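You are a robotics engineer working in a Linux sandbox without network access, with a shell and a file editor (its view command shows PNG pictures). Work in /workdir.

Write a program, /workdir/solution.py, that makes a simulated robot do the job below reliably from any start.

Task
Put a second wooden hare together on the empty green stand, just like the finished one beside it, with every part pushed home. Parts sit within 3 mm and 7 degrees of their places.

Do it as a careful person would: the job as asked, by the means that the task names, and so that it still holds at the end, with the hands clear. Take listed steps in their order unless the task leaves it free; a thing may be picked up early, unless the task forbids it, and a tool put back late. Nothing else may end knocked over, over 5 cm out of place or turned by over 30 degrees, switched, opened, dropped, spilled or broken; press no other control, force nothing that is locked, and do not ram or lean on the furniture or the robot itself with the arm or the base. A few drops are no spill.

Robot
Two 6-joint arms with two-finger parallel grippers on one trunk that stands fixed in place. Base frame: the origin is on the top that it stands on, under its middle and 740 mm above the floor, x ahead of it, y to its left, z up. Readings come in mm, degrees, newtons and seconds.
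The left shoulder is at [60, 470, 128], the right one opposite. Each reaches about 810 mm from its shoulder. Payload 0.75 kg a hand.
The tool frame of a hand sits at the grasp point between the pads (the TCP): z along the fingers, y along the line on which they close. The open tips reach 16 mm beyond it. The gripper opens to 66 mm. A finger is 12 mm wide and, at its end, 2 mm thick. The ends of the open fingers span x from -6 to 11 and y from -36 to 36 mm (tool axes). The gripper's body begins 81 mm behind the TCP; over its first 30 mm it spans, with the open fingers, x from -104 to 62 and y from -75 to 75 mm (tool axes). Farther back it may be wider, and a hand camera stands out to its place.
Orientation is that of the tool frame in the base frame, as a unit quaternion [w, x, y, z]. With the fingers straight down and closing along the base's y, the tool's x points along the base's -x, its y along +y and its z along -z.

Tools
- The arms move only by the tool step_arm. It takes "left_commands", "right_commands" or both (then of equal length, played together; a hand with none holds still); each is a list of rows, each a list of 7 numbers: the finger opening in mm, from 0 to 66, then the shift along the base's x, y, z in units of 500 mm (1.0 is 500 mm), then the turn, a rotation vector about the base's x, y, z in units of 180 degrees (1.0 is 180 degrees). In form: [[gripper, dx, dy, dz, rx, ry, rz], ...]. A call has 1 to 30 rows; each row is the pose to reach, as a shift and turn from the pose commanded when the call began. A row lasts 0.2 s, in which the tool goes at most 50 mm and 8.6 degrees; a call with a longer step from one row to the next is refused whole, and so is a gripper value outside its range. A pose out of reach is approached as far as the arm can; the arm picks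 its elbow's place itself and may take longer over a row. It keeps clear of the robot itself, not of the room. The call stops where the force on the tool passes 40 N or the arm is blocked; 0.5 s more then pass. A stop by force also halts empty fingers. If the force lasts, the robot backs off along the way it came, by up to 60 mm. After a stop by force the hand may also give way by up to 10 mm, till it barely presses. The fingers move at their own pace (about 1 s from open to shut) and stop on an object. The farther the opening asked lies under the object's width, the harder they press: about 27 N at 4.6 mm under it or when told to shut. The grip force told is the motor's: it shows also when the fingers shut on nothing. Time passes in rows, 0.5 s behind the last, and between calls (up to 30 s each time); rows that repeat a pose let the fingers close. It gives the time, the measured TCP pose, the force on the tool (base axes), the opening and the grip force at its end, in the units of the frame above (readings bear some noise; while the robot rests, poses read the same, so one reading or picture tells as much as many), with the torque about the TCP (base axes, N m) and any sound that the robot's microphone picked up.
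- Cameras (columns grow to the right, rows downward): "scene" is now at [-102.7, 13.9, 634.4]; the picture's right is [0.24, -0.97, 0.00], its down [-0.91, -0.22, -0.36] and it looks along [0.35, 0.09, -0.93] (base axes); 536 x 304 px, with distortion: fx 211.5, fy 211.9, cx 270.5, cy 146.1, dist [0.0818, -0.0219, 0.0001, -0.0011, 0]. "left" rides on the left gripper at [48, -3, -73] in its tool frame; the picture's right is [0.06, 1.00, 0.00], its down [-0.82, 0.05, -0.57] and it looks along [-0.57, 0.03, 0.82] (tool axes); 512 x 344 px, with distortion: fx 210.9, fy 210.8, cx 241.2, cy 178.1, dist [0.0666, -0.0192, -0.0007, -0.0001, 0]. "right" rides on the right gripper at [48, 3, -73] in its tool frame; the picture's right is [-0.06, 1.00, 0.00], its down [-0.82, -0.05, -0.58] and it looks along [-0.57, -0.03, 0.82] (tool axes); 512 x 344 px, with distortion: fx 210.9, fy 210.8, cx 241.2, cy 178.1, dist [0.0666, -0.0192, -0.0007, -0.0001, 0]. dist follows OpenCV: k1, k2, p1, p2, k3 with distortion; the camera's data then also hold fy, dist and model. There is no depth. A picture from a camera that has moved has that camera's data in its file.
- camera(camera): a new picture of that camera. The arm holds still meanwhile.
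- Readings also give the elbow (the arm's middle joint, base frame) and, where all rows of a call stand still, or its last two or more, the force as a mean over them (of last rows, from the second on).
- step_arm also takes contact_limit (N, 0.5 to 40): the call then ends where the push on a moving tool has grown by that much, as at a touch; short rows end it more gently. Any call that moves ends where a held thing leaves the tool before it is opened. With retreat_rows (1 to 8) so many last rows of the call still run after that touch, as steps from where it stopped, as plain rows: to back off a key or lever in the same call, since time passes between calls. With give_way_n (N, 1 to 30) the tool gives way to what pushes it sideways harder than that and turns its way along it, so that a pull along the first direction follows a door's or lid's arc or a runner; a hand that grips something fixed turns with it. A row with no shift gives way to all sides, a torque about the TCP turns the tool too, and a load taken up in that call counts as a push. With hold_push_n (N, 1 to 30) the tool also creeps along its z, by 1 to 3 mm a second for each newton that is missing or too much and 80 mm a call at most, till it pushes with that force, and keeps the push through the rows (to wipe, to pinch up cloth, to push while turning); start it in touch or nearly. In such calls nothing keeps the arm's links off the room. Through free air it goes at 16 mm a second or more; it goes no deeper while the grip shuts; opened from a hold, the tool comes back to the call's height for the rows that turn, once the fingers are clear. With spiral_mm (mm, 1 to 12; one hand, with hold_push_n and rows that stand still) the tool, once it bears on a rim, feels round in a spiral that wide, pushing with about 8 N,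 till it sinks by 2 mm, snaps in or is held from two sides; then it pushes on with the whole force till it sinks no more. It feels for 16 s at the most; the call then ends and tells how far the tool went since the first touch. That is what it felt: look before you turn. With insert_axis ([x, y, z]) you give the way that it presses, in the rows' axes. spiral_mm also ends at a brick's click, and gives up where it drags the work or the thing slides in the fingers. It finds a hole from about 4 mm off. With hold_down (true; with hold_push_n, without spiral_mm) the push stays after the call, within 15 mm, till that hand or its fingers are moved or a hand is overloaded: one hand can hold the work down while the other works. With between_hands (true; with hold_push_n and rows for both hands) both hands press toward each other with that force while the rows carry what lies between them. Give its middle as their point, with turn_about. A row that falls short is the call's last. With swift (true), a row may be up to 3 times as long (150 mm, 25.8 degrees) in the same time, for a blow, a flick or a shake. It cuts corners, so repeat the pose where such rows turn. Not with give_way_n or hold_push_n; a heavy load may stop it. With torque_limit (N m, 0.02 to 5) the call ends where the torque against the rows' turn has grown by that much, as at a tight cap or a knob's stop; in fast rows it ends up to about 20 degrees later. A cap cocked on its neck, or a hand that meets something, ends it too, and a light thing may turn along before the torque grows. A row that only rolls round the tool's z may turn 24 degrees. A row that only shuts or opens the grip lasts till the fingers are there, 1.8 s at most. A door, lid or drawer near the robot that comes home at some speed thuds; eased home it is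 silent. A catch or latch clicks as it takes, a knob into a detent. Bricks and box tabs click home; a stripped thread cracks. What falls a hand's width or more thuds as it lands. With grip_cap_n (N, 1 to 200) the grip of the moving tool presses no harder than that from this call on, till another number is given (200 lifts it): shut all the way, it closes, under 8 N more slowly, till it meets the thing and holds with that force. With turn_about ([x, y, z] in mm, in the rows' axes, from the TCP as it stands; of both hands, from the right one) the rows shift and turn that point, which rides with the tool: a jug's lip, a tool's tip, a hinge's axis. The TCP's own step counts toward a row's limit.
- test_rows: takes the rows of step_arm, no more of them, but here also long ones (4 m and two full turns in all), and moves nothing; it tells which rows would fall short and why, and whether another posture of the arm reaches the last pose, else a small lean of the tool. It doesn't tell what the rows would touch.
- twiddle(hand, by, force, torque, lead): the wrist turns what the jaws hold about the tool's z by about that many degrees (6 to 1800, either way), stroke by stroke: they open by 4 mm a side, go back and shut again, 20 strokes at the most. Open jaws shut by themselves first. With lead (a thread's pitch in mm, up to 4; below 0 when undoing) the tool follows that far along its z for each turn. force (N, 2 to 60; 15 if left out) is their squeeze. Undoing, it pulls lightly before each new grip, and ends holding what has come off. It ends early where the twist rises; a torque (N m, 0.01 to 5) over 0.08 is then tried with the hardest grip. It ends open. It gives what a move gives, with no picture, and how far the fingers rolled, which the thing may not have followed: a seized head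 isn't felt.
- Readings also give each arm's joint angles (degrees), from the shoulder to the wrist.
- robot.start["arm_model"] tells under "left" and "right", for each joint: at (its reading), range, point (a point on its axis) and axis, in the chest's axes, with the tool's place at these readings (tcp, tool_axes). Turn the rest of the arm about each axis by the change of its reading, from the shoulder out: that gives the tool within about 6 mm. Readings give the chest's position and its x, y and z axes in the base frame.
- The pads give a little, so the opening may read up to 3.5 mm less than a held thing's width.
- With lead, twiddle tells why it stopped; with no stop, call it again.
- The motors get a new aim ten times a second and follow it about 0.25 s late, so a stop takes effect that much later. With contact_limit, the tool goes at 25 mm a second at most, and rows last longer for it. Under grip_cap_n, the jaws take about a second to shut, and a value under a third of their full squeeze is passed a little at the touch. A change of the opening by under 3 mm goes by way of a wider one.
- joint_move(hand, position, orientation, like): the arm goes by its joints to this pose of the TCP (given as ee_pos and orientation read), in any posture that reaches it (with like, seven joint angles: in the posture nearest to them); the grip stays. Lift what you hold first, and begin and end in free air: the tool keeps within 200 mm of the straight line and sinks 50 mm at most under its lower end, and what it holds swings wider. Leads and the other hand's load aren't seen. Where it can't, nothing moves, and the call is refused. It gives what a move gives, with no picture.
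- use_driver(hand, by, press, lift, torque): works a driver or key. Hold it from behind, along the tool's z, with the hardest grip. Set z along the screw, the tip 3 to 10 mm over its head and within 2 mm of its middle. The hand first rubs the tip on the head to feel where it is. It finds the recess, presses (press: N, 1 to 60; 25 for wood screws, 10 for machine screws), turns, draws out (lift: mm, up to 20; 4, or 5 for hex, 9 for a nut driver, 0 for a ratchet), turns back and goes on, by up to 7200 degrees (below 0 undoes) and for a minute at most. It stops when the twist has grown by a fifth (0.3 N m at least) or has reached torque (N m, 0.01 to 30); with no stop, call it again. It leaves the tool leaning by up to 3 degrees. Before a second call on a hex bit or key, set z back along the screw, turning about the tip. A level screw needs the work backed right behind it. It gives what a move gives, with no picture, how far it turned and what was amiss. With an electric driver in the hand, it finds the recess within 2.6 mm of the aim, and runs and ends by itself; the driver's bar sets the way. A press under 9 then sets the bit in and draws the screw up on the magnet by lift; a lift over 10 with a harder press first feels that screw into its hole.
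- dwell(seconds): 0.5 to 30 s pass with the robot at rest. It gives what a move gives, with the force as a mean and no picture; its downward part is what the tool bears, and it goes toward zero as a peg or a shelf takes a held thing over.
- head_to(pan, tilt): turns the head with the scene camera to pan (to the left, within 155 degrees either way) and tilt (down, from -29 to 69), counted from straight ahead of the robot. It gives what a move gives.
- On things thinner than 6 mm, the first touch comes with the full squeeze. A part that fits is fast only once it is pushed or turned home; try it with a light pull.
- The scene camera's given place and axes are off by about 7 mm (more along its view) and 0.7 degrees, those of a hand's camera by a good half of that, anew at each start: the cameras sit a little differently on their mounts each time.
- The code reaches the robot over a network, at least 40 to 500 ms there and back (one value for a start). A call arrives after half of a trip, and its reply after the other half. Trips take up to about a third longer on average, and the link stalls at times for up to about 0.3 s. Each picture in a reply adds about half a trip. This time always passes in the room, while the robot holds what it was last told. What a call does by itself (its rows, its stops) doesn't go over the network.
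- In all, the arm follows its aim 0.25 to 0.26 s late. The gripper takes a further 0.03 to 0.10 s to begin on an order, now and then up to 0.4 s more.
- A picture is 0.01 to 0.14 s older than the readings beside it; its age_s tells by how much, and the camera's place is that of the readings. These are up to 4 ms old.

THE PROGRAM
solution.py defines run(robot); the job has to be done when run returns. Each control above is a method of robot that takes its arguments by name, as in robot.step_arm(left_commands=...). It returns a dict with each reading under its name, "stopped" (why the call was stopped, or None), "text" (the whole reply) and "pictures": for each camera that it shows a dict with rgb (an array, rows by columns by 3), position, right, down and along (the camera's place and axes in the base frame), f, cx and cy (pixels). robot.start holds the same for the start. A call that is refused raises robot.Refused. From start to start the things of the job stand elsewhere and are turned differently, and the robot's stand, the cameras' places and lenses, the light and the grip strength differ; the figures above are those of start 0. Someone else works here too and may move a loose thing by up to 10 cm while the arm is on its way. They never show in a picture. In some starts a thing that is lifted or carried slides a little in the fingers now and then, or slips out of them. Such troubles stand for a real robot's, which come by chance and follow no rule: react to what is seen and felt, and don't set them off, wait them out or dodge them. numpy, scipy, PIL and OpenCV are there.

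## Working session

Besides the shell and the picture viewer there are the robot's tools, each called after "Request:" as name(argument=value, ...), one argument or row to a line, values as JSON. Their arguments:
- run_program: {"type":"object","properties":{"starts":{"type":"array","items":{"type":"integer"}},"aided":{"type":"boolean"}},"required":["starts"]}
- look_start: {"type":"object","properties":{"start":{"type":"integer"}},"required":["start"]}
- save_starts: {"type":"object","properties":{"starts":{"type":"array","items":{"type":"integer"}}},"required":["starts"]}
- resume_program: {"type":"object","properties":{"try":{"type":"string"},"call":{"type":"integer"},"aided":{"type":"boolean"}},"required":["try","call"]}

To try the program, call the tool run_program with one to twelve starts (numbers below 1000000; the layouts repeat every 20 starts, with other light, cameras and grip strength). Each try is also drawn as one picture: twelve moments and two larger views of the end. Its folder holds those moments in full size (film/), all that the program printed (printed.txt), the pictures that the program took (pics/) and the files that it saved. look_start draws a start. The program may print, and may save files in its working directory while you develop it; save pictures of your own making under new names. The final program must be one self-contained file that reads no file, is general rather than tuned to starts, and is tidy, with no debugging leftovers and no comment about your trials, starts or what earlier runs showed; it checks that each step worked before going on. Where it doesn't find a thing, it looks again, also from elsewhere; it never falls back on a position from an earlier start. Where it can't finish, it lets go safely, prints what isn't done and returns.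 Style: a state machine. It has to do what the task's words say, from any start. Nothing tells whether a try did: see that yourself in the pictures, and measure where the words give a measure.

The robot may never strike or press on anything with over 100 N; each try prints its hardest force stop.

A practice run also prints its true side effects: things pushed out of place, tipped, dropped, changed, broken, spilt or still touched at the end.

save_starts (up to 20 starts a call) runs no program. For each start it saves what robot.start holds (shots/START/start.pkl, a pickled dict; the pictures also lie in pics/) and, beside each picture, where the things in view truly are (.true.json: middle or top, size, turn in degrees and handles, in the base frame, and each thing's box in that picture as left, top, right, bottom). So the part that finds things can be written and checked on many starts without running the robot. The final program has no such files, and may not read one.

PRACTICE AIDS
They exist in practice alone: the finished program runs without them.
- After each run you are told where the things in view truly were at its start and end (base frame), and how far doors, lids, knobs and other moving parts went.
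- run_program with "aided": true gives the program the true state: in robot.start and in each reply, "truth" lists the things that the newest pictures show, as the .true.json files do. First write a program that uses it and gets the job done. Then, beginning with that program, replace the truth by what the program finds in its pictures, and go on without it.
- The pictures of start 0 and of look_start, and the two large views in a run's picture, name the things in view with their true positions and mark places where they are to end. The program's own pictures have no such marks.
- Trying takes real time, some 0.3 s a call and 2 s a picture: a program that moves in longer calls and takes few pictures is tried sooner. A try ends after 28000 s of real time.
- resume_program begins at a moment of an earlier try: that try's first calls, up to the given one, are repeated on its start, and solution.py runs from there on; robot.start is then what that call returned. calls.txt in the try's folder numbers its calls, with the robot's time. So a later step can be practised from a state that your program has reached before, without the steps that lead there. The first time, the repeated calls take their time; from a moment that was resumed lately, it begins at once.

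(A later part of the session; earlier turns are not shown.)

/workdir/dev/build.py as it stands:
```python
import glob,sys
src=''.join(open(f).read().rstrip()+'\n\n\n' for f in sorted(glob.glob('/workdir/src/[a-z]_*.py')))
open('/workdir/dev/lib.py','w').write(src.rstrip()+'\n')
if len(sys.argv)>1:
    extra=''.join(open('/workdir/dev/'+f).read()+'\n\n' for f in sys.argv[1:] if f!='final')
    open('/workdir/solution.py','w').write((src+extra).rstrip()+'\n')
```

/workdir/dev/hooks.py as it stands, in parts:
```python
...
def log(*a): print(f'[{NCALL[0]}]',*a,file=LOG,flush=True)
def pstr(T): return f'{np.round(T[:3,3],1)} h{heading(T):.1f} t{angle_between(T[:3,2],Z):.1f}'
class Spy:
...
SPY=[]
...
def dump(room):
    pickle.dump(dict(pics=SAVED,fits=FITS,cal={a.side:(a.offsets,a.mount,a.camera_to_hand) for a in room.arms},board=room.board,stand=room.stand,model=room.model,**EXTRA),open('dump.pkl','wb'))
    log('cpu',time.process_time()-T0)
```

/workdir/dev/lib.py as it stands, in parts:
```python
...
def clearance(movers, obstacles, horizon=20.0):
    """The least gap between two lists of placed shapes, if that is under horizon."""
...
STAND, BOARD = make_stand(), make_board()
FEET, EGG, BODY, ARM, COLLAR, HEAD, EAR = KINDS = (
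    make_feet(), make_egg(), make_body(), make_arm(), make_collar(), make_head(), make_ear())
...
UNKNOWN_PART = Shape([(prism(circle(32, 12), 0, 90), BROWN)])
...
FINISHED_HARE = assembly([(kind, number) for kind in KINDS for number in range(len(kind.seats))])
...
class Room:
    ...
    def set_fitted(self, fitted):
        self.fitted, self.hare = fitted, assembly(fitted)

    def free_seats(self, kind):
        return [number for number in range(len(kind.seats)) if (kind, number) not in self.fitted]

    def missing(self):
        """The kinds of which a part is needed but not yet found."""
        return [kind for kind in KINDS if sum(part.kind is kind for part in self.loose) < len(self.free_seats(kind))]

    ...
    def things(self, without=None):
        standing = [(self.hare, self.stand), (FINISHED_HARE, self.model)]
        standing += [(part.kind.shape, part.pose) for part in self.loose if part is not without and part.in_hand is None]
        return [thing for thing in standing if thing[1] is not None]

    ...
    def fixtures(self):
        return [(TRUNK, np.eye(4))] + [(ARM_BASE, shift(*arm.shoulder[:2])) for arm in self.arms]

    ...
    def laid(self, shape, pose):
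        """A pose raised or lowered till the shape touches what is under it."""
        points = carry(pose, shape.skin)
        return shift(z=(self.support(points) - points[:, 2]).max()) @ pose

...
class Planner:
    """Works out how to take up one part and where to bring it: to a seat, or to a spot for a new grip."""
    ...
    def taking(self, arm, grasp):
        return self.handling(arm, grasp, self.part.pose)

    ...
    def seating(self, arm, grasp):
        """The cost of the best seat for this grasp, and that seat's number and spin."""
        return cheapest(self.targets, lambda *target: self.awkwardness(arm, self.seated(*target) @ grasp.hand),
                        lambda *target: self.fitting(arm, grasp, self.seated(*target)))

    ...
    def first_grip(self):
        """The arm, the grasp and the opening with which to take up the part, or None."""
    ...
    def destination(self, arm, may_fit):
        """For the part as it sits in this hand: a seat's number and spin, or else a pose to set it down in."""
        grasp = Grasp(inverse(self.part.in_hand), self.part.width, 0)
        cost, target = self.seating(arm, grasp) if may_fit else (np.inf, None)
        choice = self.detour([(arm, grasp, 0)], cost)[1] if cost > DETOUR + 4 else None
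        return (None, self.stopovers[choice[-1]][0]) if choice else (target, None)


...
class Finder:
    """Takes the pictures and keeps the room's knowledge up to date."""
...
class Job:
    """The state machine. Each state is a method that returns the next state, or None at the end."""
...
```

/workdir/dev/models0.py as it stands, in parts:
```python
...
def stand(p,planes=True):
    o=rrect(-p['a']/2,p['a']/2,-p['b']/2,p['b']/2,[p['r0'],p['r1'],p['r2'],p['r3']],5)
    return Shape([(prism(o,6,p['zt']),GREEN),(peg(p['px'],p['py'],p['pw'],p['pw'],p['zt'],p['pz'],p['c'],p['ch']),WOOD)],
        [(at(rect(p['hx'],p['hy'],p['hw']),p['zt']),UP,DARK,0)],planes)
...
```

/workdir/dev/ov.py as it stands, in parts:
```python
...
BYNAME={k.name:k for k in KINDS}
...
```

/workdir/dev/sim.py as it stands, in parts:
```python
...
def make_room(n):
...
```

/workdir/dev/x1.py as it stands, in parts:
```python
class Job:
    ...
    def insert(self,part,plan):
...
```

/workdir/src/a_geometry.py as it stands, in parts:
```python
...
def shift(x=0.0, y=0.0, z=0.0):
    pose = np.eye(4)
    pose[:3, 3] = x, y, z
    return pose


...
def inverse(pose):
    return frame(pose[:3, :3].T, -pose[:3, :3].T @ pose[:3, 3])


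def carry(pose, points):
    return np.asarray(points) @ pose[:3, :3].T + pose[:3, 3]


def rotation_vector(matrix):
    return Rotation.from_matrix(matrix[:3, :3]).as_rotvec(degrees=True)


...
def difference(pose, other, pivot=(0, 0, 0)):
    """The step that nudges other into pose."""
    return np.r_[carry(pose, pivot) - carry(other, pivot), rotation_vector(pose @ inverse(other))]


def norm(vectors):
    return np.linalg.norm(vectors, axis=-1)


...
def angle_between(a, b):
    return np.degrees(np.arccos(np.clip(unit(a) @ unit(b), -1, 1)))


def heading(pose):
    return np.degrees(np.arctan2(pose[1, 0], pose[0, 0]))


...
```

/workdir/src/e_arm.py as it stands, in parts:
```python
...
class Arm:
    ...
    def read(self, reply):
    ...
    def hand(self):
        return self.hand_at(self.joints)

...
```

```bash
cd /workdir; cat src/i_job.py; cat dev/hooks.py dev/sim.py dev/ov.py dev/det1.py
```

```text
# ---------------------------------------------------------------- the job

TRIES = 8
HOME = 1.5
# Where to aim a part on each attempt to enter its seat: along the line of sight, and across it.
PROBES = (0, 0), (0, 0), (1.3, 0), (-1.3, 0), (0, 1.3), (0, -1.3), (2.4, 0), (-2.4, 0)


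class Job:
    """The state machine. Each state is a method that returns the next state, or None at the end."""

    def __init__(self, robot):
        self.room = Room([Arm(robot, "left"), Arm(robot, "right")])
        self.finder = Finder(robot, self.room)
        self.tries, self.setbacks, self.standing_out = Counter(), [], {}
        self.arm = self.part = self.grasp = self.planner = self.target = self.seat = None

    def run(self):
        state = self.survey
        while state:
            try:
                state = state()
            except Blocked as trouble:
                print("Setback:", trouble)
                state = self.recover

    def may_try(self, what, limit):
        self.tries[what] += 1
        return self.tries[what] <= limit

    # ---- finding out and choosing

    def survey(self):
        """Finds the stand, calibrates the arms on it and finds the parts."""
        if not self.may_try("survey", 3):
            return self.finish
        if not any(self.finder.find_stands(self.finder.overview(pan)) for pan in (0, 25, -25)):
            return self.survey
        pictures = self.finder.calibrate()
        if pictures is None:
            return self.survey
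        self.tries["calibrated"] += 1
        self.finder.search(pictures, 2)
        return self.choose

    def choose(self):
        """Decides which part is next and how to take it up."""
        room, finder = self.room, self.finder
        due = [kind for kind in KINDS if room.free_seats(kind) and self.tries[kind] < TRIES * len(kind.seats)
               and not (kind in NEEDS and room.free_seats(NEEDS[kind]))]
        if not due:
            return self.review
        kind = due[0]
        self.tries[kind] += 1
        overview = finder.take_stock()
        finder.search([overview], 2)
        if not any(part.kind is kind for part in room.loose):
            finder.search([finder.overview()] + finder.sweep(), 5)
        for part in sorted((part for part in room.loose if part.kind is kind), key=lambda part: part.pose[2, 2]):
            self.planner = Planner(room, part, finder.free_spots(overview, part), self.setbacks)
            grip = self.planner.first_grip()
            if grip:
                self.part, (self.arm, self.grasp, self.arm.grip) = part, grip
                return self.pick
        self.tries[kind] += 2
        return self.choose

    # ---- handling a part

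    def pick(self):
        """Takes the part up, and measures how it sits in the fingers."""
        arm, part, grasp, finder = self.arm, self.part, self.grasp, self.finder
        self.setbacks.append((arm, part.pose @ grasp.hand))
        self.room.travel(arm, part.pose @ grasp.hand @ shift(z=-APPROACH))
        for back in (16, 0):
            if not finder.see_loose(arm, part):
                self.room.loose.remove(part)
                self.withdraw(APPROACH - 16 if back == 0 else 0)
                return self.choose
            hand = part.pose @ grasp.hand
            if back:
                arm.glide(hand @ shift(z=-back))
        if arm.creep(hand, hand[:3, 2], stride=4, push=5, spread=0.5) > 2.5:
            raise Blocked(f"the fingers did not get round the {part.kind.name}")
        arm.relax()
        before, opening = arm.hand, arm.opening
        arm.set_grip(0)
        if not max(3, grasp.width - 5) < arm.opening < grasp.width + 4:
            arm.set_grip(opening)
            self.room.loose.remove(part)
            raise Blocked(f"the grip missed the {part.kind.name}")
        guesses = [inverse(hand) @ part.pose for hand in (arm.hand, before)]
        guesses = [shift(y=-(guess @ grasp.hand)[1, 3]) @ guess for guess in guesses]
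        arm.load, part.width, part.in_hand, part.gripped = part, arm.opening, guesses[0], guesses[0]
        if arm.creep(shift(z=part.kind.travel + 2) @ arm.hand, Z, stride=4, push=9) > 4:
            raise Blocked(f"the {part.kind.name} did not come up")
        if part.kind.turns > 1:
            guesses = [guesses[1] @ turn(Z, angle) for angle in range(0, 360 // part.kind.turns, 15)]
        finder.see_held(arm.look(), part, guesses)
        self.setbacks.pop()
        return self.carry

    def carry(self, may_fit=True):
        """Decides where the held part goes."""
        self.target, self.seat = self.planner.destination(self.arm, may_fit)
        if self.target:
            return self.line_up
        return self.let_go if self.seat is None else self.set_down

    def set_down(self):
        """Puts the part on a free spot, to be taken up anew."""
        arm, part = self.arm, self.part
        self.room.travel(arm, shift(z=25) @ self.seat @ inverse(part.in_hand))
        self.finder.see_held(arm.look(), part)
        arm.glide(shift(z=9) @ self.seat @ inverse(part.in_hand))
        arm.creep(shift(z=-12) @ self.seat @ inverse(part.in_hand), -Z, push=3, spread=0.8)
        return self.let_go

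    def let_go(self):
        """Leaves the part where it is, as a loose one."""
        part = self.part
        self.release()
        part.certainty = stiffness((3, 3, 2, 5, 5, 5))
        if not self.finder.see_loose(self.arm, part):
            self.room.loose.remove(part)
        return self.choose

    def release(self):
        """Opens the fingers as far as there is room, and draws them back."""
        arm, part = self.arm, self.part
        arm.relax()
        part.pose, part.in_hand, arm.load = arm.hand @ part.in_hand, None, None
        things = self.room.things(part)
        openings = [min(arm.opening + spare, MAX_OPENING) for spare in (16, 11, 7)]
        arm.set_grip(next((wide for wide in openings if clearance(hand_shapes(arm.hand, wide), things, 1) >= 1), openings[-1]))
        self.withdraw(APPROACH)

    def withdraw(self, distance):
        """Draws the hand back along its fingers, or as far as the arm can."""
        arm = self.arm
        for back in np.arange(distance, 0, -8):
            if arm.slack(arm.joints_for(arm.hand @ shift(z=-back))) > 0:
                return arm.glide(arm.hand @ shift(z=-back), 12)

    # ---- putting a part in

    def sight(self):
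        """Looks at the held part and its seat. Returns how far it is out of the seat, and how far to the side."""
        kind, (number, spin) = self.part.kind, self.target
        self.seat = self.finder.see_seat(self.arm, self.part, number) @ spin
        miss = carry(inverse(self.seat) @ self.part.pose, kind.joint) - kind.joint
        return -miss @ kind.way, miss - (miss @ kind.way) * kind.way

    def aim(self, out, aside=0):
        """The pose of the hand that holds the part so far out of its seat."""
        return self.seat @ shift(*aside - out * self.part.kind.way) @ inverse(self.part.in_hand)

    def advance(self, out, aside=0, **options):
        kind = self.part.kind
        self.arm.creep(self.aim(out, aside), self.seat[:3, :3] @ kind.way, carry(self.part.in_hand, kind.joint), **options)

    def line_up(self):
        """Brings the part before its seat and feels it in by a few millimetres."""
        arm, kind = self.arm, self.part.kind
        self.seat = self.planner.seated(*self.target)
        self.setbacks.append((arm, self.aim(0)))
        self.room.travel(arm, self.aim(kind.travel + HOVER))
        self.sight()
        view = self.seat[:3, :3].T @ (carry(self.seat, kind.joint) - arm.camera_at(arm.joints)[:3, 3])
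        across = unit(np.cross(view, kind.way))
        for probe in PROBES:
            aside = np.dot(probe, [np.cross(kind.way, across), across])
            arm.glide(self.aim(kind.travel + 9, aside), 10)
            self.sight()
            self.advance(kind.travel + 4, aside)
            self.sight()
            self.advance(kind.travel + 1.5, aside)
            for _ in range(3):
                if norm(self.sight()[1] - aside) < 0.6:
                    break
                arm.correct(self.aim(kind.travel + 1.5, aside), carry(self.part.in_hand, kind.joint),
                            np.r_[0.25 + np.abs(self.seat[:3, :3] @ kind.way), 1, 1, 1])
            self.advance(kind.travel - 4, aside, push=3)
            if self.sight()[0] < kind.travel - 2.3:
                return self.push_home
            arm.relax()
            arm.glide(self.aim(kind.travel + 14), 10)
        raise Blocked(f"the {kind.name} would not enter its seat")

    def push_home(self):
        """Slides the part to the end of its seat and lets go of it."""
        sideways = not self.part.kind.way[2]
        for push in (4, 8, 12):
            self.advance(-1 if sideways else -3, stride=3, push=push, spread=0.8)
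            if self.sight()[0] < 0.8:
                break
        self.release()
        self.setbacks.pop()
        self.room.loose.remove(self.part)
        self.room.set_fitted(self.room.fitted + [(self.part.kind, self.target[0])])
        return self.check

    # ---- checking

    def check(self):
        """Looks at the part that was last put in."""
        room, (kind, number) = self.room, self.room.fitted[-1]
        rest = [(assembly(room.fitted[:-1]), room.stand)] + room.things()[1:] + room.fixtures()
        pictures = self.finder.look_round(carry(room.stand @ kind.seats[number], kind.shape.middle), 2, rest, 170, 30)
        self.assess(pictures, kind, number)
        return self.press if self.standing_out else self.choose

    def assess(self, pictures, kind, number):
        """Notes what is to be done about a part of the hare: nothing, pressing it in, or putting it in anew."""
        room = self.room
        found, pose = self.finder.judge(pictures, kind, number)
        out = -pose[:3, 3] @ kind.way
        self.standing_out.pop((kind, number), None)
        if found.count < 25 or found.score > SEEN and out < HOME:
            return
        if found.score > SEEN and kind is ARM:
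            self.standing_out[kind, number] = out
        elif kind not in [NEEDS.get(other) for other, _ in room.fitted]:
            room.set_fitted([entry for entry in room.fitted if entry != (kind, number)])
            if found.score > SEEN:
                room.loose.append(Part(kind, found.pose, stiffness((2, 2, 2, 2, 2, 2))))

    def press(self):
        """Pushes an arm of the hare home with the shut fingertips."""
        room, (kind, number) = self.room, next(iter(self.standing_out))
        if not self.may_try(("press", number), 4):
            return self.choose if room.missing() or room.loose else self.finish
        planner, seat = Planner(room, Part(kind, None, None), [], self.setbacks), room.stand @ kind.seats[number]
        choice = cheapest(product(room.arms, pokes()), lambda arm, poke: planner.awkwardness(arm, seat @ poke.hand),
                          lambda arm, poke: planner.fitting(arm, poke, seat))[1]
        if choice is None:
            return self.press
        arm, poke = self.arm, _ = choice

        def aim(out):
            return room.stand @ kind.seats[number] @ shift(*-out * kind.way) @ poke.hand

        arm.grip = 40
        room.travel(arm, aim(kind.travel + HOVER))
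        self.finder.see_hare(arm.look(), [])
        arm.set_grip(0)
        arm.glide(aim(self.standing_out[kind, number] + 5))
        arm.creep(aim(-0.7 - 0.7 * self.tries["press", number]), seat[:3, :3] @ kind.way, spread=0.8)
        arm.relax()
        arm.glide(aim(kind.travel + HOVER))
        room.fitted.append(room.fitted.pop(room.fitted.index((kind, number))))
        return self.check

    def review(self):
        """Looks at the whole hare from all round."""
        room = self.room
        if not self.may_try("review", 4):
            return self.finish
        pictures = self.finder.look_round(carry(room.stand, [-10, 0, 85]), 4, room.things()[1:] + room.fixtures(), 220, 30)
        before = len(room.fitted)
        for kind, number in room.fitted[::-1]:
            self.assess(pictures, kind, number)
        if self.standing_out:
            return self.press
        return self.choose if len(room.fitted) < before else self.finish

    # ---- trouble and the end

    def recover(self):
        """Gets clear after a move that failed, and sets down what is still held."""
        arm = self.arm
        if not self.may_try("recover", 30):
            return self.finish
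        if not self.tries["calibrated"]:
            return self.survey
        if arm and arm.load and arm.opening < 0.6 * arm.load.width:
            self.room.loose.remove(arm.load)
            arm.load = None
        if arm and arm.load:
            if not self.may_try(("set down", self.tries[self.part.kind], self.part.kind), 3):
                return self.let_go
            arm.relax()
            self.back_off()
            return self.carry(may_fit=False)
        if arm and arm.hand[2, 3] < 200:
            arm.relax()
            self.withdraw(APPROACH)
        return self.choose

    def back_off(self):
        """Takes a held part out of its seat, or up from where it is."""
        arm, kind = self.arm, self.part.kind
        pose = arm.hand @ self.part.in_hand
        near = clearance([(kind.shape, pose)], [(self.room.hare, self.room.stand)]) < 5
        way = -pose[:3, :3] @ kind.way if near else Z
        arm.creep(shift(*(kind.travel + 8) * way) @ arm.hand, way, stride=4, push=9)

    def finish(self):
        """Takes the hands away and tells what is not done."""
        room = self.room
        for arm in room.arms:
            try:
                if arm.load:
                    self.release()
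                room.park(arm)
            except Blocked as trouble:
                print(f"The {arm.side} arm could not park:", trouble)
        undone = [f"{kind.name} not fitted" for kind in KINDS for _ in room.free_seats(kind)]
        undone += [f"{kind.name} stands {out:.1f} mm out" for (kind, _), out in self.standing_out.items()]
        print("Not done: " + ", ".join(undone) if undone else "The hare is complete.")


def run(robot):
    Job(robot).run()
# ================= dev hooks
import pickle, time, traceback
np.set_printoptions(suppress=True,linewidth=220,precision=2)
LOG=open('log.txt','w'); SAVED=[]; NCALL=[0]; FITS=[]; EXTRA={}; T0=time.process_time()
def log(*a): print(f'[{NCALL[0]}]',*a,file=LOG,flush=True)
def pstr(T): return f'{np.round(T[:3,3],1)} h{heading(T):.1f} t{angle_between(T[:3,2],Z):.1f}'
class Spy:
    def __init__(s,robot): s._r=robot; s.start=robot.start; s.Refused=robot.Refused; s.truth=None; s.camera_name='start'
    def __getattr__(s,name):
        def f(**k):
            r=getattr(s._r,name)(**k); NCALL[0]+=1
            if r.get('stopped'): log('   STOPPED',r['stopped'])
            if any(w in r.get('text','') for w in ('sound','click','thud','heard')): log('   SOUND',r['text'][-120:].replace('\n','|'))
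            if name=='camera': s.truth=r.get('truth'); s.camera_name=k['camera']
            return r
        return f
_init=Picture.__init__
def init(self,data,*a,**k):
    _init(self,data,*a,**k); self.index=len(SAVED); self.side=SPY[0].camera_name
    SAVED.append(dict(rgb=cv2.imencode('.png',data['rgb'])[1],focus=self.focus,centre=self.centre,lens=self.lens,joints=None,opening=None,side=self.side,call=NCALL[0],pose=self.pose,truth=SPY[0].truth,hand=None))
Picture.__init__=init
_place=Arm.place
def place(self,p):
    _place(self,p); SAVED[p.index].update(joints=p.joints,opening=p.opening,pose=p.pose,hand=p.riders[0][1]); return p
Arm.place=place
SPY=[]
NAMES={'hare feet':FEET,'hare body':BODY,'hare arm':ARM,'bow collar':COLLAR,'hare head':HEAD,'hare ear':EAR,'peg egg':EGG}
def dump(room):
    pickle.dump(dict(pics=SAVED,fits=FITS,cal={a.side:(a.offsets,a.mount,a.camera_to_hand) for a in room.arms},board=room.board,stand=room.stand,model=room.model,**EXTRA),open('dump.pkl','wb'))
    log('cpu',time.process_time()-T0)
from lib import *
import pickle,json,time
np.set_printoptions(suppress=True,linewidth=200,precision=2)
class FakeRobot:
    def __init__(s,n): s.start=pickle.load(open(f'/workdir/shots/{n}/start.pkl','rb'))
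def truth(n):
    T={}
    for c in ('scene','left','right'):
        for t in json.load(open(f'/workdir/shots/{n}/pics/000_{c}.true.json'))['things']: T[(t['name'],tuple(t['centre']))]=t
    return list(T.values())
NAMES={'hare feet':FEET,'hare body':BODY,'hare arm':ARM,'bow collar':COLLAR,'hare head':HEAD,'hare ear':EAR,'peg egg':EGG}
def truth_pose(t):
    k=NAMES[t['name']]
    return shift(*t['centre'])@turn(Z,t['yaw']-90)@turn(Y,t['tilt'])@shift(*-k.shape.middle)
def make_room(n):
    r=FakeRobot(n); arms=[Arm(r,'left'),Arm(r,'right')]; room=Room(arms); T=truth(n)
    for t in T:
        if t['name']=='hare stand': room.stand=shift(*t['centre'][:2])
        if t['name'] in NAMES: room.loose.append(Part(NAMES[t['name']],truth_pose(t)))
    room.board=shift(5)@room.stand; room.model=shift(0,262)@room.stand
    for a in arms: a.joints=a.joints_for(shift(330,-a.sign*400,260)@DOWN)
    return room
from lib import *
import pickle,sys,glob
np.set_printoptions(suppress=True,linewidth=200,precision=2)
BYNAME={k.name:k for k in KINDS}
def load(run):
    D=pickle.load(open(glob.glob(f'/workdir/runs/{run}/dump.pkl')[0],'rb'))
    if 'tint' not in D['pics'][-1]:
      for side in ('left','right','scene'):
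        mine=[d for d in D['pics'][2:22] if d['side']==side]
        t=board_tint([picture(d) for d in mine[-5:]],D['board']) if mine else BOARD_TINT
        for d in D['pics']:
            if d['side']==side: d['tint']=t
    return D
def picture(d):
    T=d['pose']
    p=Picture(dict(rgb=d['rgb'] if d['rgb'].ndim==3 else cv2.imdecode(d['rgb'],1),f=d['focus'][0],fy=d['focus'][1],cx=d['centre'][0],cy=d['centre'][1],dist=d['lens'],right=T[:3,0],down=T[:3,1],along=T[:3,2],position=T[:3,3]),d.get('tint',BOARD_TINT))
    if d.get('hand') is not None: p.riders=hand_shapes(d['hand'],d['opening'])[:2]
    p.joints,p.opening,p.side=d['joints'],d['opening'],d['side']
    p.arm=sys.intern(d['side']) if d['joints'] is not None else None
    return p
def shape_of(name):
    if name in BYNAME: return BYNAME[name].shape
    if name=='stand': return STAND
    order=[(k,s) for k in KINDS for s in k.seats]
    return joined([(STAND,np.eye(4))]+[(k.shape,s) for k,s in order[:int(name)]])
def draw(p,items,size=380,text='',box=None,gain=1.,lines=True):
    O=[outline(p,s,T,items,1.5) for s,T in items]
    if box is None:
        uv=p.pixels(carry(items[0][1],items[0][0].points)); c=(uv.min(0)+uv.max(0))/2; h=min((uv.max(0)-uv.min(0)).max()/2+12,170); box=(c[0]-h,c[1]-h,c[0]+h,c[1]+h)
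    sc=size/(box[2]-box[0]); A=np.array([[-sc,0,box[2]*sc],[0,-sc,box[3]*sc]])
    im=cv2.warpAffine(np.clip(p.image[:,:,::-1]*gain,0,255).astype(np.uint8),A,(size,int(round(sc*(box[3]-box[1])))),flags=cv2.INTER_CUBIC)
    if lines:
      for o,col in zip(O,[(255,255,0)]+[(0,255,255)]*30):
        for u in o.pixels@A[:,:2].T+A[:,2]: cv2.circle(im,(int(u[0]*8),int(u[1]*8)),5,col,-1,cv2.LINE_AA,3)
    cv2.putText(im,text,(3,14),0,.45,(0,255,0),1); return im
def sheet(ims,cols,name='/workdir/v/a.png'):
    H=max(i.shape[0] for i in ims); W=max(i.shape[1] for i in ims)
    ims=[cv2.copyMakeBorder(i,0,H-i.shape[0],0,W-i.shape[1],0) for i in ims]
    while len(ims)%cols: ims.append(ims[0]*0)
    cv2.imwrite(name,np.vstack([np.hstack(ims[i:i+cols]) for i in range(0,len(ims),cols)]))
if __name__=='__main__':
    ims=[]; full=False
    for a in sys.argv[2:]:
        if '_' in a: D=load(a); continue
        full=a.endswith('f'); bare=a.endswith('b'); i=int(a.rstrip('fb')); p=picture(D['pics'][i])
        F={}
        for f in D['fits']:
            if f['pics'] and f['pics'][-1]==i and f['pose'] is not None: F[f['tag']+f['name']]=f
        F=list(F.values())[::-1]
        items=[(shape_of(f['name']),f['pose']) for f in F]
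        ims.append(draw(p,items,512 if full or not F else 380,f'{i} '+' '.join(f"{f['name']} {f['score']:.2f}" for f in F),(0,0,512,344) if full or not F else None,lines=not bare))
    sheet(ims,int(sys.argv[1]))
from ov import *
from sim import FakeRobot, NAMES
from id1 import RUNS, STANDS
from scipy.ndimage import gaussian_filter, maximum_filter
FIELD=np.stack(np.meshgrid(np.arange(-60,540,4.),np.arange(-480,481,4.),[0.],indexing='ij'),-1)[:,:,0]
def setup(run):
    D=load(run); r=FakeRobot(int(run.split('start')[1])%20); arms=[Arm(r,'left'),Arm(r,'right')]; room=Room(arms)
    room.stand,room.model,room.board=D['stand'],D['model'],D['stand']@shift(5)
    for a in arms: a.offsets,a.mount,a.camera_to_hand=D['cal'][a.side]; a.joints=a.rest
    p=picture(D['pics'][D['overview']]); p.riders=[s for a in arms for s in a.shapes()]+room.fixtures()
    scene=joined([(BOARD,room.board),(STAND,room.stand),(FINISHED_HARE,room.model)])
    T=slide([p],scene,np.eye(4),grid(40,3),band=6)[1]
    f=fit([p],scene,T,stiffness((10,10,10,1,1,1)),reaches=(4,3,2,1.5,1.5)); p.pose=inverse(f.pose)@p.pose
    p.balance(board_tint([p],room.board))
    return D,room,p,f
def spots(room,pics,paints):
    G=FIELD+room.support(FIELD)[...,None]*Z
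    V=np.max([vote(pics,paints,G+h*Z,room.things()+[(BOARD,room.board)]) for h in (6,20)],0); out=[]
    for v in V:
        m=gaussian_filter(v,1.3)-gaussian_filter(v,12); pk=(m==maximum_filter(m,9))&(m>.03)
        o=np.argsort(-m[pk]); out.append((m[pk][o],G[pk][o],m))
    return out
if __name__=='__main__':
  R=pickle.load(open('id1.pkl','rb')); ims=[]
  for run in RUNS:
    D,room,p,f=setup(run); print(run,'scene fit',round(f.score,2),difference(f.pose,np.eye(4),(200,0,0)))
    for pics in ([p],[p]+[picture(D['pics'][i]) for i in D['survey']]):
        S=spots(room,pics,(BROWN,WHITE,RED,BLUE)); line=''
        for (m,P,M),names in zip(S,(('body','head','arm','ear'),('feet',),('collar',),('egg',))):
            T=[(r['name'],carry(r['pose'],shape_of(r['name']).middle)) for r in R if r['run']==run and r['name'] in names]
            for v,q in list(zip(m,P))[:len(T)+2]:
                d,n=min((norm((q-c)[:2]),n) for n,c in T); line+=f'{n[:4]}{d:.0f}:{v*100:.0f} ' if d<35 else f'x:{v*100:.0f} '
            line+='| '
        print('  ',line)
    ims.append(draw(p,[(STAND,room.stand)],530,run,(60,0,476,236),lines=False)[::-1,::-1])
  sheet(ims,3)
```

```bash
cd /workdir/dev; export OMP_NUM_THREADS=1
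sed -i 's/Part(NAMES\[t\[.name.\]\],truth_pose(t))/Part(NAMES[t["name"]],truth_pose(t),np.eye(6))/' sim.py
cat > pl1.py <<'E'
from sim import *
import sys
def spots_of(room,part):
    spots=[]; things=room.things(part)+room.fixtures(); holders=carry(room.board,[p.middle for p in BOARD.pieces[1:]])
    for x,y in product((-135,-45,45,135),range(-220,221,40)):
        spot=carry(room.board,[x,y,0]); gap=min(clearance([(UNKNOWN_PART,shift(*spot))],things,60),norm(holders-spot).min()-50)
        if spot[0]<360 and gap>10: spots.append((abs(spot[1])/4-gap,spot))
    return [s for _,s in sorted(spots,key=itemgetter(0))[:6]]
def desc(arm,hand):
    return f"{arm.side[0]} z{np.round(hand[:3,2],2)} y{np.round(hand[:3,1],2)}"
for n in map(int,sys.argv[1:]):
    room=make_room(n); print('== layout',n,room.stand[:2,3])
    for p in room.loose: p.pose=p.pose if p.kind is EAR else room.laid(p.kind.shape,p.pose)
    for kind in KINDS:
      for _ in kind.seats:
        part=sorted((p for p in room.loose if p.kind is kind),key=lambda p:p.pose[2,2])[0]
        line=f'{kind.name:6s} {np.round(part.middle)} t{angle_between(part.pose[:3,2],Z):.0f}'
        for rep in range(4):
            t=time.time(); pl=Planner(room,part,spots_of(room,part),[]); g=pl.first_grip()
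            if not g: line+=' NO GRIP'; break
            arm,grasp,opening=g; part.in_hand=inverse(grasp.hand); part.width=grasp.width
            target,pose=pl.destination(arm,True); part.in_hand=None
            line+=f' | {arm.side[0]} w{grasp.width:.0f} g{grasp.cost:.1f} take{pl.taking(arm,grasp)[0]:.1f} '
            if target: line+=f'seat{pl.seating(arm,grasp)[0]:.1f} {time.time()-t:.0f}s'; break
            if pose is None: line+='NO DEST'; break
            part.pose=pose; line+=f'-> {np.round(part.middle)} t{angle_between(pose[:3,2],Z):.0f} {time.time()-t:.0f}s'
        print(line,flush=True)
        room.loose.remove(part); room.set_fitted(room.fitted+[(kind,target[0] if target else room.free_seats(kind)[0])])
E
python build.py; (timeout 550 python pl1.py 7 9 14 > /tmp/p1.txt 2>&1 &) ; timeout 550 python pl1.py 0 3 8 > /tmp/p2.txt 2>&1; cat /tmp/p1.txt /tmp/p2.txt
```

```text
== layout 7 [240.  20.]
feet   [383. -24.   4.] t0 | r w42 g0.0 take0.0 seat0.0 1s
egg    [ 82. -16.  22.] t0 | l w26 g0.0 take0.0 seat0.0 1s
body   [  73. -244.   42.] t0 | r w44 g0.0 take0.0 seat0.0 0s
arm    [ 170. -179.   26.] t0 | l w17 g0.0 take0.0 seat0.0 0s
arm    [ 213. -114.   26.] t0 | r w17 g0.3 take0.3 seat2.0 1s
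collar [ 262. -306.   10.] t0 | r w30 g0.0 take0.0 seat0.0 1s
head   [ 290. -146.   23.] t0 | r w46 g0.0 take0.0 seat0.0 1s
ear    [200. 128.  39.] t0 | l w6 g0.0 take0.0 seat0.0 0s
ear    [200. 180.  39.] t0 | l w6 g0.2 take0.0 seat0.0 1s
== layout 9 [240.  20.]
feet   [ 212. -126.   10.] t0 | r w42 g0.0 take0.0 seat0.0 1s
egg    [100. 116.  22.] t0 | l w26 g0.0 take0.0 seat0.0 1s
body   [390.  -5.  42.] t0 | l w44 g0.0 take0.0 seat0.0 0s
arm    [ 313. -267.   26.] t0 | r w17 g0.0 take0.0 seat0.0 0s
arm    [260. 114.  26.] t0 | l w17 g0.0 take0.0 seat0.0 0s
collar [331.  58.  10.] t0 | l w30 g0.0 take0.1 seat0.0 0s
head   [ 139. -205.   25.] t20 | r w46 g0.0 take0.0 seat0.0 0s
ear    [200. 128.  39.] t0 | l w6 g0.0 take0.0 seat0.0 0s
ear    [200. 180.  39.] t0 | l w6 g0.2 take0.0 seat0.0 0s
== layout 14 [190. -30.]
feet   [ 228. -166.   10.] t0 | r w42 g0.0 take0.0 seat0.0 0s
egg    [211.  92.  28.] t0 | l w26 g0.0 take0.0 seat0.0 0s
body   [ 154. -331.   48.] t0 | r w44 g0.2 take0.0 seat0.0 0s
arm    [  61. -157.   20.] t0 | r w17 g0.0 take0.0 seat0.3 0s
arm    [ 333. -137.   20.] t0 | r w17 g1.2 take0.0 seat0.6 0s
collar [ 245. -265.   10.] t0 | r w30 g0.0 take0.0 seat0.0 0s
head   [ 175. -240.   23.] t0 | r w46 g0.0 take0.0 seat0.0 0s
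ear    [150.  78.  39.] t0 | l w6 g0.0 take0.0 seat0.0 1s
ear    [150. 130.  39.] t0 | r w6 g0.2 take0.0 seat0.0 1s
== layout 0 [190.  20.]
feet   [100.  60.  10.] t0 | r w42 g0.7 take3.9 seat0.0 13s
egg    [ 336. -156.   22.] t0 | r w26 g0.0 take0.0 seat0.0 0s
body   [ 369. -247.   30.] t96 | r w44 g2.2 take0.0 -> [330. -80.  42.] t0 1s | r w44 g0.0 take0.0 seat0.0 0s
arm    [113. -40.  26.] t0 | l w17 g0.3 take4.1 seat2.0 1s
arm    [213. 148.  26.] t0 | l w17 g0.3 take0.2 seat3.3 0s
collar [ 116. -276.   10.] t0 | r w30 g0.0 take0.0 seat0.0 0s
head   [304.  40.  22.] t15 | l w46 g0.2 take0.0 seat0.0 1s
ear    [150. 128.  39.] t0 | l w6 g0.0 take0.0 seat0.0 0s
ear    [150. 180.  39.] t0 | l w6 g0.2 take0.0 seat0.0 0s
== layout 3 [190.  20.]
feet   [294.  74.  15.] t10 | l w42 g0.0 take0.0 seat0.0 1s
egg    [327. -34.  22.] t0 | l w26 g0.0 take0.0 seat0.0 1s
body   [   2. -199.   30.] t96 | r w44 g2.2 take0.0 -> [330.   0.  42.] t0 2s | l w44 g0.0 take0.0 seat0.0 0s
arm    [ 218. -342.    8.] t89 | r w9 g5.8 take1.0 -> [330.   0.  20.] t0 5s | r w17 g0.0 take0.0 seat0.2 0s
arm    [  74. -116.   20.] t0 | l w17 g0.0 take0.0 seat0.3 0s
collar [ 198. -102.   10.] t0 | r w30 g0.9 take0.0 seat0.0 1s
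head   [ 305. -259.   22.] t14 | r w46 g0.0 take0.0 seat0.0 0s
ear    [150. 128.  39.] t0 | l w6 g0.0 take0.0 seat0.0 1s
ear    [150. 180.  39.] t0 | l w6 g0.2 take0.0 seat0.0 1s
== layout 8 [190.  20.]
feet   [ 344. -173.    4.] t0 | r w42 g0.0 take0.0 seat0.0 0s
egg    [65. 82. 22.] t0 | l w26 g0.0 take0.0 seat0.0 2s
body   [ 224. -112.   48.] t0 | r w44 g0.0 take0.0 seat0.0 0s
arm    [ 63. -20.   8.] t89 NO GRIP
arm    [335.   4.  20.] t0 | l w17 g0.3 take0.0 seat3.3 0s
collar [ 155. -315.   15.] t18 | r w30 g0.2 take0.0 seat0.0 0s
head   [ 317. -303.   17.] t0 | r w46 g0.0 take0.0 seat0.0 1s
ear    [150. 128.  39.] t0 | l w6 g0.0 take0.0 seat0.0 1s
ear    [150. 180.  39.] t0 | l w6 g0.2 take0.0 seat0.0 1s
```

```bash
cd /workdir/dev; export OMP_NUM_THREADS=1
cat > x3.py <<'E'
def note(tag,name,pose,pics,score=0,count=0):
    FITS.append(dict(tag=tag,name=name,pose=pose,score=score,count=count,pics=[p.index for p in pics],call=NCALL[0]))
def shape_name(shape):
    for k in KINDS:
        if shape is k.shape: return k.name
    if shape is STAND: return 'stand'
    if shape is BOARD: return 'board'
    if shape is FINISHED_HARE: return 'model'
    return getattr(shape,'label',None)
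_assembly=assembly
def assembly(fitted):
    s=_assembly(fitted); s.label=tuple((k.name,n) for k,n in fitted); return s
LAST={}
_fit_together=fit_together
def fit_together(pictures,guesses,*a,**k):
    R=_fit_together(pictures,guesses,*a,**k)
    for r,g in zip(R,guesses): LAST[id(r.pose)]=(r,g[0],pictures)
    while len(LAST)>200: LAST.pop(next(iter(LAST)))
    return R
def wrap(cls,name,after=None,before=None):
    f=getattr(cls,name)
    def g(self,*a,**k):
        b=before(self,*a,**k) if before else None
        t=time.process_time(); r=f(self,*a,**k)
        if after: after(self,r,b,time.process_time()-t,*a,**k)
        return r
    g.__name__=name; setattr(cls,name,g)
def scored(tag,pose):
    e=LAST.get(id(pose))
    if not e: return '-'
    r,shape,pics=e; note(tag,shape_name(shape),r.pose,pics,r.score,r.count); return f'{r.score:.2f}/{r.count} pic{[p.index for p in pics]}'
_best_fit=best_fit; BEST=[]
def best_fit(*a,**k):
    r=_best_fit(*a,**k); BEST.append(r); del BEST[:-3]; return r
def state_log(name):
    def before(job,*a,**k):
        log(f'== {name} t={job.room.arms[0].robot.time:.0f} cpu={time.process_time()-T0:.0f}',job.part.kind.name if job.part and name not in('choose','review','finish') else '')
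    def after(job,r,b,dt,*a,**k):
        if name=='survey' and job.room.stand is not None: log('  stand',pstr(job.room.stand),'board',pstr(job.room.board),'model',pstr(job.room.model),[a.offsets for a in job.room.arms])
        if name=='choose' and r==job.pick: log('  ->',job.part.kind.name,pstr(job.part.pose),job.arm.side,'w',job.grasp.width,'open',job.arm.grip,'cost',round(job.grasp.cost,1),round(job.planner.taking(job.arm,job.grasp)[0],1),'z',(job.part.pose@job.grasp.hand)[:3,2])
        if name=='carry': log('  ->',job.target and (job.target[0],round(heading(job.target[1]))),job.seat is not None and pstr(job.seat))
    wrap(Job,name,after,before)
for n in 'survey choose pick carry set_down let_go line_up push_home check press review recover finish'.split(): state_log(n)
wrap(Finder,'identify',lambda s,r,b,dt,pics,kind,pt: log('   identify',kind.name,'at',np.round(pt),pstr(r.pose),scored('id',r.pose),f'{dt:.1f}s'))
wrap(Finder,'inspect',lambda s,r,b,dt,pt,kinds: log('  inspect',r))
wrap(Finder,'take_stock',lambda s,r,b,dt: log('  stock pic',r.index,'lost',[(p.kind.name,np.round(p.middle)) for p in b if p not in s.room.loose],'missing',[k.name for k in s.room.missing()]),lambda s:list(s.room.loose))
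wrap(Finder,'see_loose',lambda s,r,b,dt,arm,part: log('   loose',r,difference(part.pose,b,part.kind.shape.middle),scored('loose',BEST[-1].pose)),lambda s,arm,part:part.pose)
def held_after(s,r,b,dt,pic,part,guesses=()):
    note('held',part.kind.name,part.pose,[pic],BEST[-1].score,BEST[-1].count)
    log('   held',r,difference(part.in_hand,b,part.kind.shape.middle),f'{BEST[-1].score:.2f}/{BEST[-1].count} pic{pic.index} w{pic.opening:.1f} {dt:.1f}s')
wrap(Finder,'see_held',held_after,lambda s,pic,part,guesses=():part.in_hand)
wrap(Finder,'see_hare',lambda s,r,b,dt,pic,o: log('   hare',r,difference(s.room.stand,b),scored('hare',BEST[-1].pose)),lambda s,pic,o:s.room.stand)
wrap(Finder,'judge',lambda s,r,b,dt,pics,kind,n: log('   judge',kind.name,n,difference(r[1],np.eye(4)),scored('judge',r[0].pose),f'{dt:.1f}s'))
wrap(Job,'sight',lambda j,r,b,dt: log(f'  sight out {r[0]:.2f} aside {r[1]} turn {rotation_vector(inverse(j.seat)@j.part.pose)}'))
wrap(Arm,'creep',lambda a,r,b,dt,*x,**k: log(f'   creep left {r:.1f} strain {a.strain} calls {NCALL[0]-b} F {a.force}'),lambda a,*x,**k:NCALL[0])
wrap(Arm,'set_grip',lambda a,r,b,dt,o: log(f'   grip {o:.1f} -> {a.opening:.1f}'))
def run(robot):
    spy=Spy(robot); SPY.append(spy); job=Job(spy)
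    try: job.run()
    except Exception: log(traceback.format_exc()); print('EXC',traceback.format_exc()[-300:])
    finally:
        for d in SAVED: d['tint']=job.finder.head_tint if d['side']=='scene' else job.room.arms[d['side']=='right'].tint
        dump(job.room)
E
python - <<'E'
import re
s=open('/workdir/dev/hooks.py').read()
s=s.replace("s.truth=None; s.camera_name='start'","s.truth=None; s.camera_name='start'; s.time=0")
s=s.replace("NCALL[0]+=1\n","NCALL[0]+=1; s.time=r.get('time',s.time)\n")
s=s.replace("self.side=SPY[0].camera_name","self.side=SPY[0].camera_name")
s+='''_overview=Finder.overview
def overview(self,*a,**k):
    p=_overview(self,*a,**k); SAVED[p.index].update(pose=p.pose); return p
Finder.overview=overview
'''
open('/workdir/dev/hooks.py','w').write(s)
s=open('/workdir/dev/ov.py').read()
s=s.replace("""    if name=='stand': return STAND
""","""    if name=='stand': return STAND
    if name=='board': return BOARD
    if name=='model': return FINISHED_HARE
    if isinstance(name,tuple): return assembly([(BYNAME[k],n) for k,n in name])
""").replace("F[f['tag']+f['name']]=f","F[f['tag']+str(f['name'])]=f").replace("""f"{f['name']} {f['score']:.2f}\"""","""f"{f['tag']} {f['score']:.2f}\"""")
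open('/workdir/dev/ov.py','w').write(s)
E
python build.py hooks.py x3.py; cd /tmp && python -c "
import sys; sys.path.insert(0,'/workdir'); import solution"
```

```text
(no output)
```

Request:
run_program(
  starts=[7,9,14,15],
  aided=true,
)

```text
start 7: the program ran to its end; ended at 1734 s after 1166 calls; force stops 1, the hardest at 47 N; side effects: none; picture: runs/016_start7/film.png
truly, at the start (base frame, mm): hare feet middle [383.0, -24.0, 5.0], turned 52.0 degrees; hare body middle [73.0, -244.0, 42.0], turned 46.0 degrees; hare arm middle [170.0, -179.0, 26.0], turned 76.0 degrees; hare arm middle [213.0, -114.0, 26.0], turned 95.0 degrees; bow collar middle [262.0, -306.0, 10.0], turned 9.0 degrees; hare head middle [290.0, -146.0, 23.0], turned 106.0 degrees; hare ear middle [200.0, 128.0, 39.0], turned 90.0 degrees; hare ear middle [200.0, 180.0, 39.0], turned 90.0 degrees; peg egg middle [82.0, -16.0, 22.0], turned 156.0 degrees; hare stand middle [240.0, 20.0, 27.0], turned 90.0 degrees; project board middle [245.0, 20.0, 10.0], turned 90.0 degrees; finished wooden hare middle [240.0, 282.0, 98.0], turned 90.0 degrees; egg-shaped soap middle [130.0, -640.0, 9.0], turned 10.0 degrees
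truly, at the end (base frame, mm): hare feet middle [262.0, 27.0, 27.0], turned 85.0 degrees; hare body middle [243.0, 29.0, 73.0], turned 85.0 degrees; hare arm middle [249.0, 50.0, 62.0], turned 85.0 degrees; hare arm middle [245.0, 8.0, 62.0], turned -95.0 degrees; bow collar middle [250.0, 28.0, 99.0], turned 85.0 degrees; hare head middle [246.0, 28.0, 120.0], turned 85.0 degrees; hare ear middle [198.0, 127.0, 39.0], turned 89.0 degrees; hare ear middle [198.0, 179.0, 39.0], turned 89.0 degrees; peg egg middle [280.0, 65.0, 33.0], turned -5.0 degrees; finished wooden hare middle [239.0, 280.0, 98.0], turned 89.0 degrees; egg-shaped soap middle [130.0, -640.0, 9.0], turned 10.0 degrees
Setback: the egg would not enter its seat
Setback: the body slipped out of the fingers
Setback: the arm did not come up
Setback: stopped in row 8 (right hand): the force on the tool passed its limit at 47 N (the readings are from after the stop); the commanded pose is now the measured one
Setback: no clear way
Setback: no clear way
Setback: no clear way
Setback: no clear way
Not done: head not fitted, ear not fitted, ear not fitted, arm stands 1.7 mm out

start 9: the program ran to its end; ended at 1872 s after 1442 calls; force stops 0; side effects: none; picture: runs/016_start9/film.png
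truly, at the start (base frame, mm): hare feet middle [212.0, -126.0, 11.0], turned 99.0 degrees; hare body middle [390.0, -5.0, 42.0], turned -81.0 degrees; hare arm middle [313.0, -267.0, 26.0], turned 131.0 degrees; hare arm middle [260.0, 114.0, 26.0], turned 49.0 degrees; bow collar middle [331.0, 58.0, 10.0], turned 167.0 degrees; hare head middle [139.0, -205.0, 20.0], turned 48.0 degrees; hare ear middle [200.0, 128.0, 39.0], turned 90.0 degrees; hare ear middle [200.0, 180.0, 39.0], turned 90.0 degrees; peg egg middle [100.0, 116.0, 22.0], turned -105.0 degrees; hare stand middle [240.0, 20.0, 27.0], turned 90.0 degrees; project board middle [245.0, 20.0, 10.0], turned 90.0 degrees; finished wooden hare middle [240.0, 282.0, 98.0], turned 90.0 degrees
truly, at the end (base frame, mm): hare feet middle [247.0, 31.0, 27.0], turned 90.0 degrees; hare body middle [228.0, 31.0, 73.0], turned 91.0 degrees; hare arm middle [232.0, 10.0, 62.0], turned -89.0 degrees; hare arm middle [232.0, 52.0, 62.0], turned 91.0 degrees; bow collar middle [235.0, 31.0, 99.0], turned 91.0 degrees; hare head middle [232.0, 31.0, 120.0], turned 91.0 degrees; hare ear middle [232.0, 20.0, 158.0], turned 91.0 degrees; hare ear middle [230.0, 37.0, 167.0], turned 91.0 degrees; peg egg middle [261.0, 71.0, 33.0], turned 91.0 degrees; finished wooden hare middle [239.0, 284.0, 98.0], turned 90.0 degrees; egg-shaped soap middle [130.0, -640.0, 9.0], turned 10.0 degrees
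Setback: the egg would not enter its seat
Setback: lost sight of the egg
Setback: the egg would not enter its seat
Setback: the egg would not enter its seat
Setback: lost sight of the ear
Not done: ear not fitted

start 14: the program ran to its end; ended at 2722 s after 1552 calls; force stops 4, the hardest at 48 N; side effects: pressed on wallx- with the arm or base; picture: runs/016_start14/film.png
truly, at the start (base frame, mm): hare feet middle [228.0, -166.0, 11.0], turned -109.0 degrees; hare body middle [154.0, -331.0, 48.0], turned -26.0 degrees; hare arm middle [61.0, -157.0, 20.0], turned -143.0 degrees; hare arm middle [333.0, -137.0, 20.0], turned -96.0 degrees; bow collar middle [245.0, -265.0, 10.0], turned 177.0 degrees; hare head middle [175.0, -240.0, 23.0], turned -77.0 degrees; hare ear middle [150.0, 78.0, 39.0], turned 90.0 degrees; hare ear middle [150.0, 130.0, 39.0], turned 90.0 degrees; peg egg middle [211.0, 92.0, 28.0], turned -6.0 degrees; hare stand middle [190.0, -30.0, 27.0], turned 90.0 degrees; project board middle [195.0, -30.0, 10.0], turned 90.0 degrees; finished wooden hare middle [190.0, 232.0, 98.0], turned 90.0 degrees
truly, at the end (base frame, mm): hare feet middle [269.0, -52.0, 27.0], turned 21.0 degrees; hare body middle [262.0, -34.0, 73.0], turned 22.0 degrees; hare arm middle [244.0, -46.0, 62.0], turned -158.0 degrees; hare arm middle [363.0, 17.0, 9.0], turned -53.0 degrees; bow collar middle [264.0, -41.0, 99.0], turned 22.0 degrees; hare head middle [263.0, -38.0, 120.0], turned 22.0 degrees; hare ear middle [272.0, -34.0, 157.0], turned 22.0 degrees; hare ear middle [148.0, -8.0, 9.0], turned 30.0 degrees; peg egg middle [310.0, -52.0, 33.0], turned -159.0 degrees; finished wooden hare middle [139.0, 281.0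, 98.0], turned 75.0 degrees
Setback: the egg would not enter its seat
Setback: the arm fell short
Setback: lost sight of the arm
Setback: the grip missed the ear
Setback: the grip missed the ear
Setback: the grip missed the ear
Setback: the grip missed the ear
Not done: arm not fitted, ear not fitted

start 15: the program ran to its end; ended at 1278 s after 987 calls; force stops 0; side effects: none; picture: runs/016_start15/film.png
truly, at the start (base frame, mm): hare feet middle [382.0, 285.0, 5.0], turned 122.0 degrees; hare body middle [301.0, -221.0, 48.0], turned -151.0 degrees; hare arm middle [329.0, -155.0, 26.0], turned -39.0 degrees; hare arm middle [164.0, 312.0, 26.0], turned 114.0 degrees; bow collar middle [191.0, -253.0, 10.0], turned 1.0 degrees; hare head middle [268.0, -62.0, 23.0], turned -168.0 degrees; hare ear middle [200.0, 178.0, 39.0], turned 90.0 degrees; hare ear middle [200.0, 230.0, 39.0], turned 90.0 degrees; peg egg middle [83.0, 128.0, 22.0], turned 95.0 degrees; finished wooden hare middle [240.0, 332.0, 98.0], turned 90.0 degrees; hare stand middle [240.0, 70.0, 27.0], turned 90.0 degrees; project board middle [245.0, 70.0, 10.0], turned 90.0 degrees
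truly, at the end (base frame, mm): hare feet middle [251.0, 67.0, 27.0], turned 93.0 degrees; hare body middle [231.0, 66.0, 73.0], turned 93.0 degrees; hare arm middle [236.0, 46.0, 62.0], turned -87.0 degrees; hare arm middle [234.0, 87.0, 62.0], turned 93.0 degrees; bow collar middle [238.0, 66.0, 99.0], turned 93.0 degrees; hare head middle [267.0, -63.0, 23.0], turned -168.0 degrees; hare ear middle [200.0, 178.0, 39.0], turned 90.0 degrees; hare ear middle [200.0, 230.0, 39.0], turned 90.0 degrees; peg egg middle [263.0, 107.0, 33.0], turned -180.0 degrees; finished wooden hare middle [240.0, 332.0, 98.0], turned 90.0 degrees; egg-shaped soap middle [130.0, -590.0, 9.0], turned 10.0 degrees
Setback: the egg would not enter its seat
Setback: the egg would not enter its seat
Setback: the arm did not come up
Not done: collar not fitted, head not fitted, ear not fitted, ear not fitted
```

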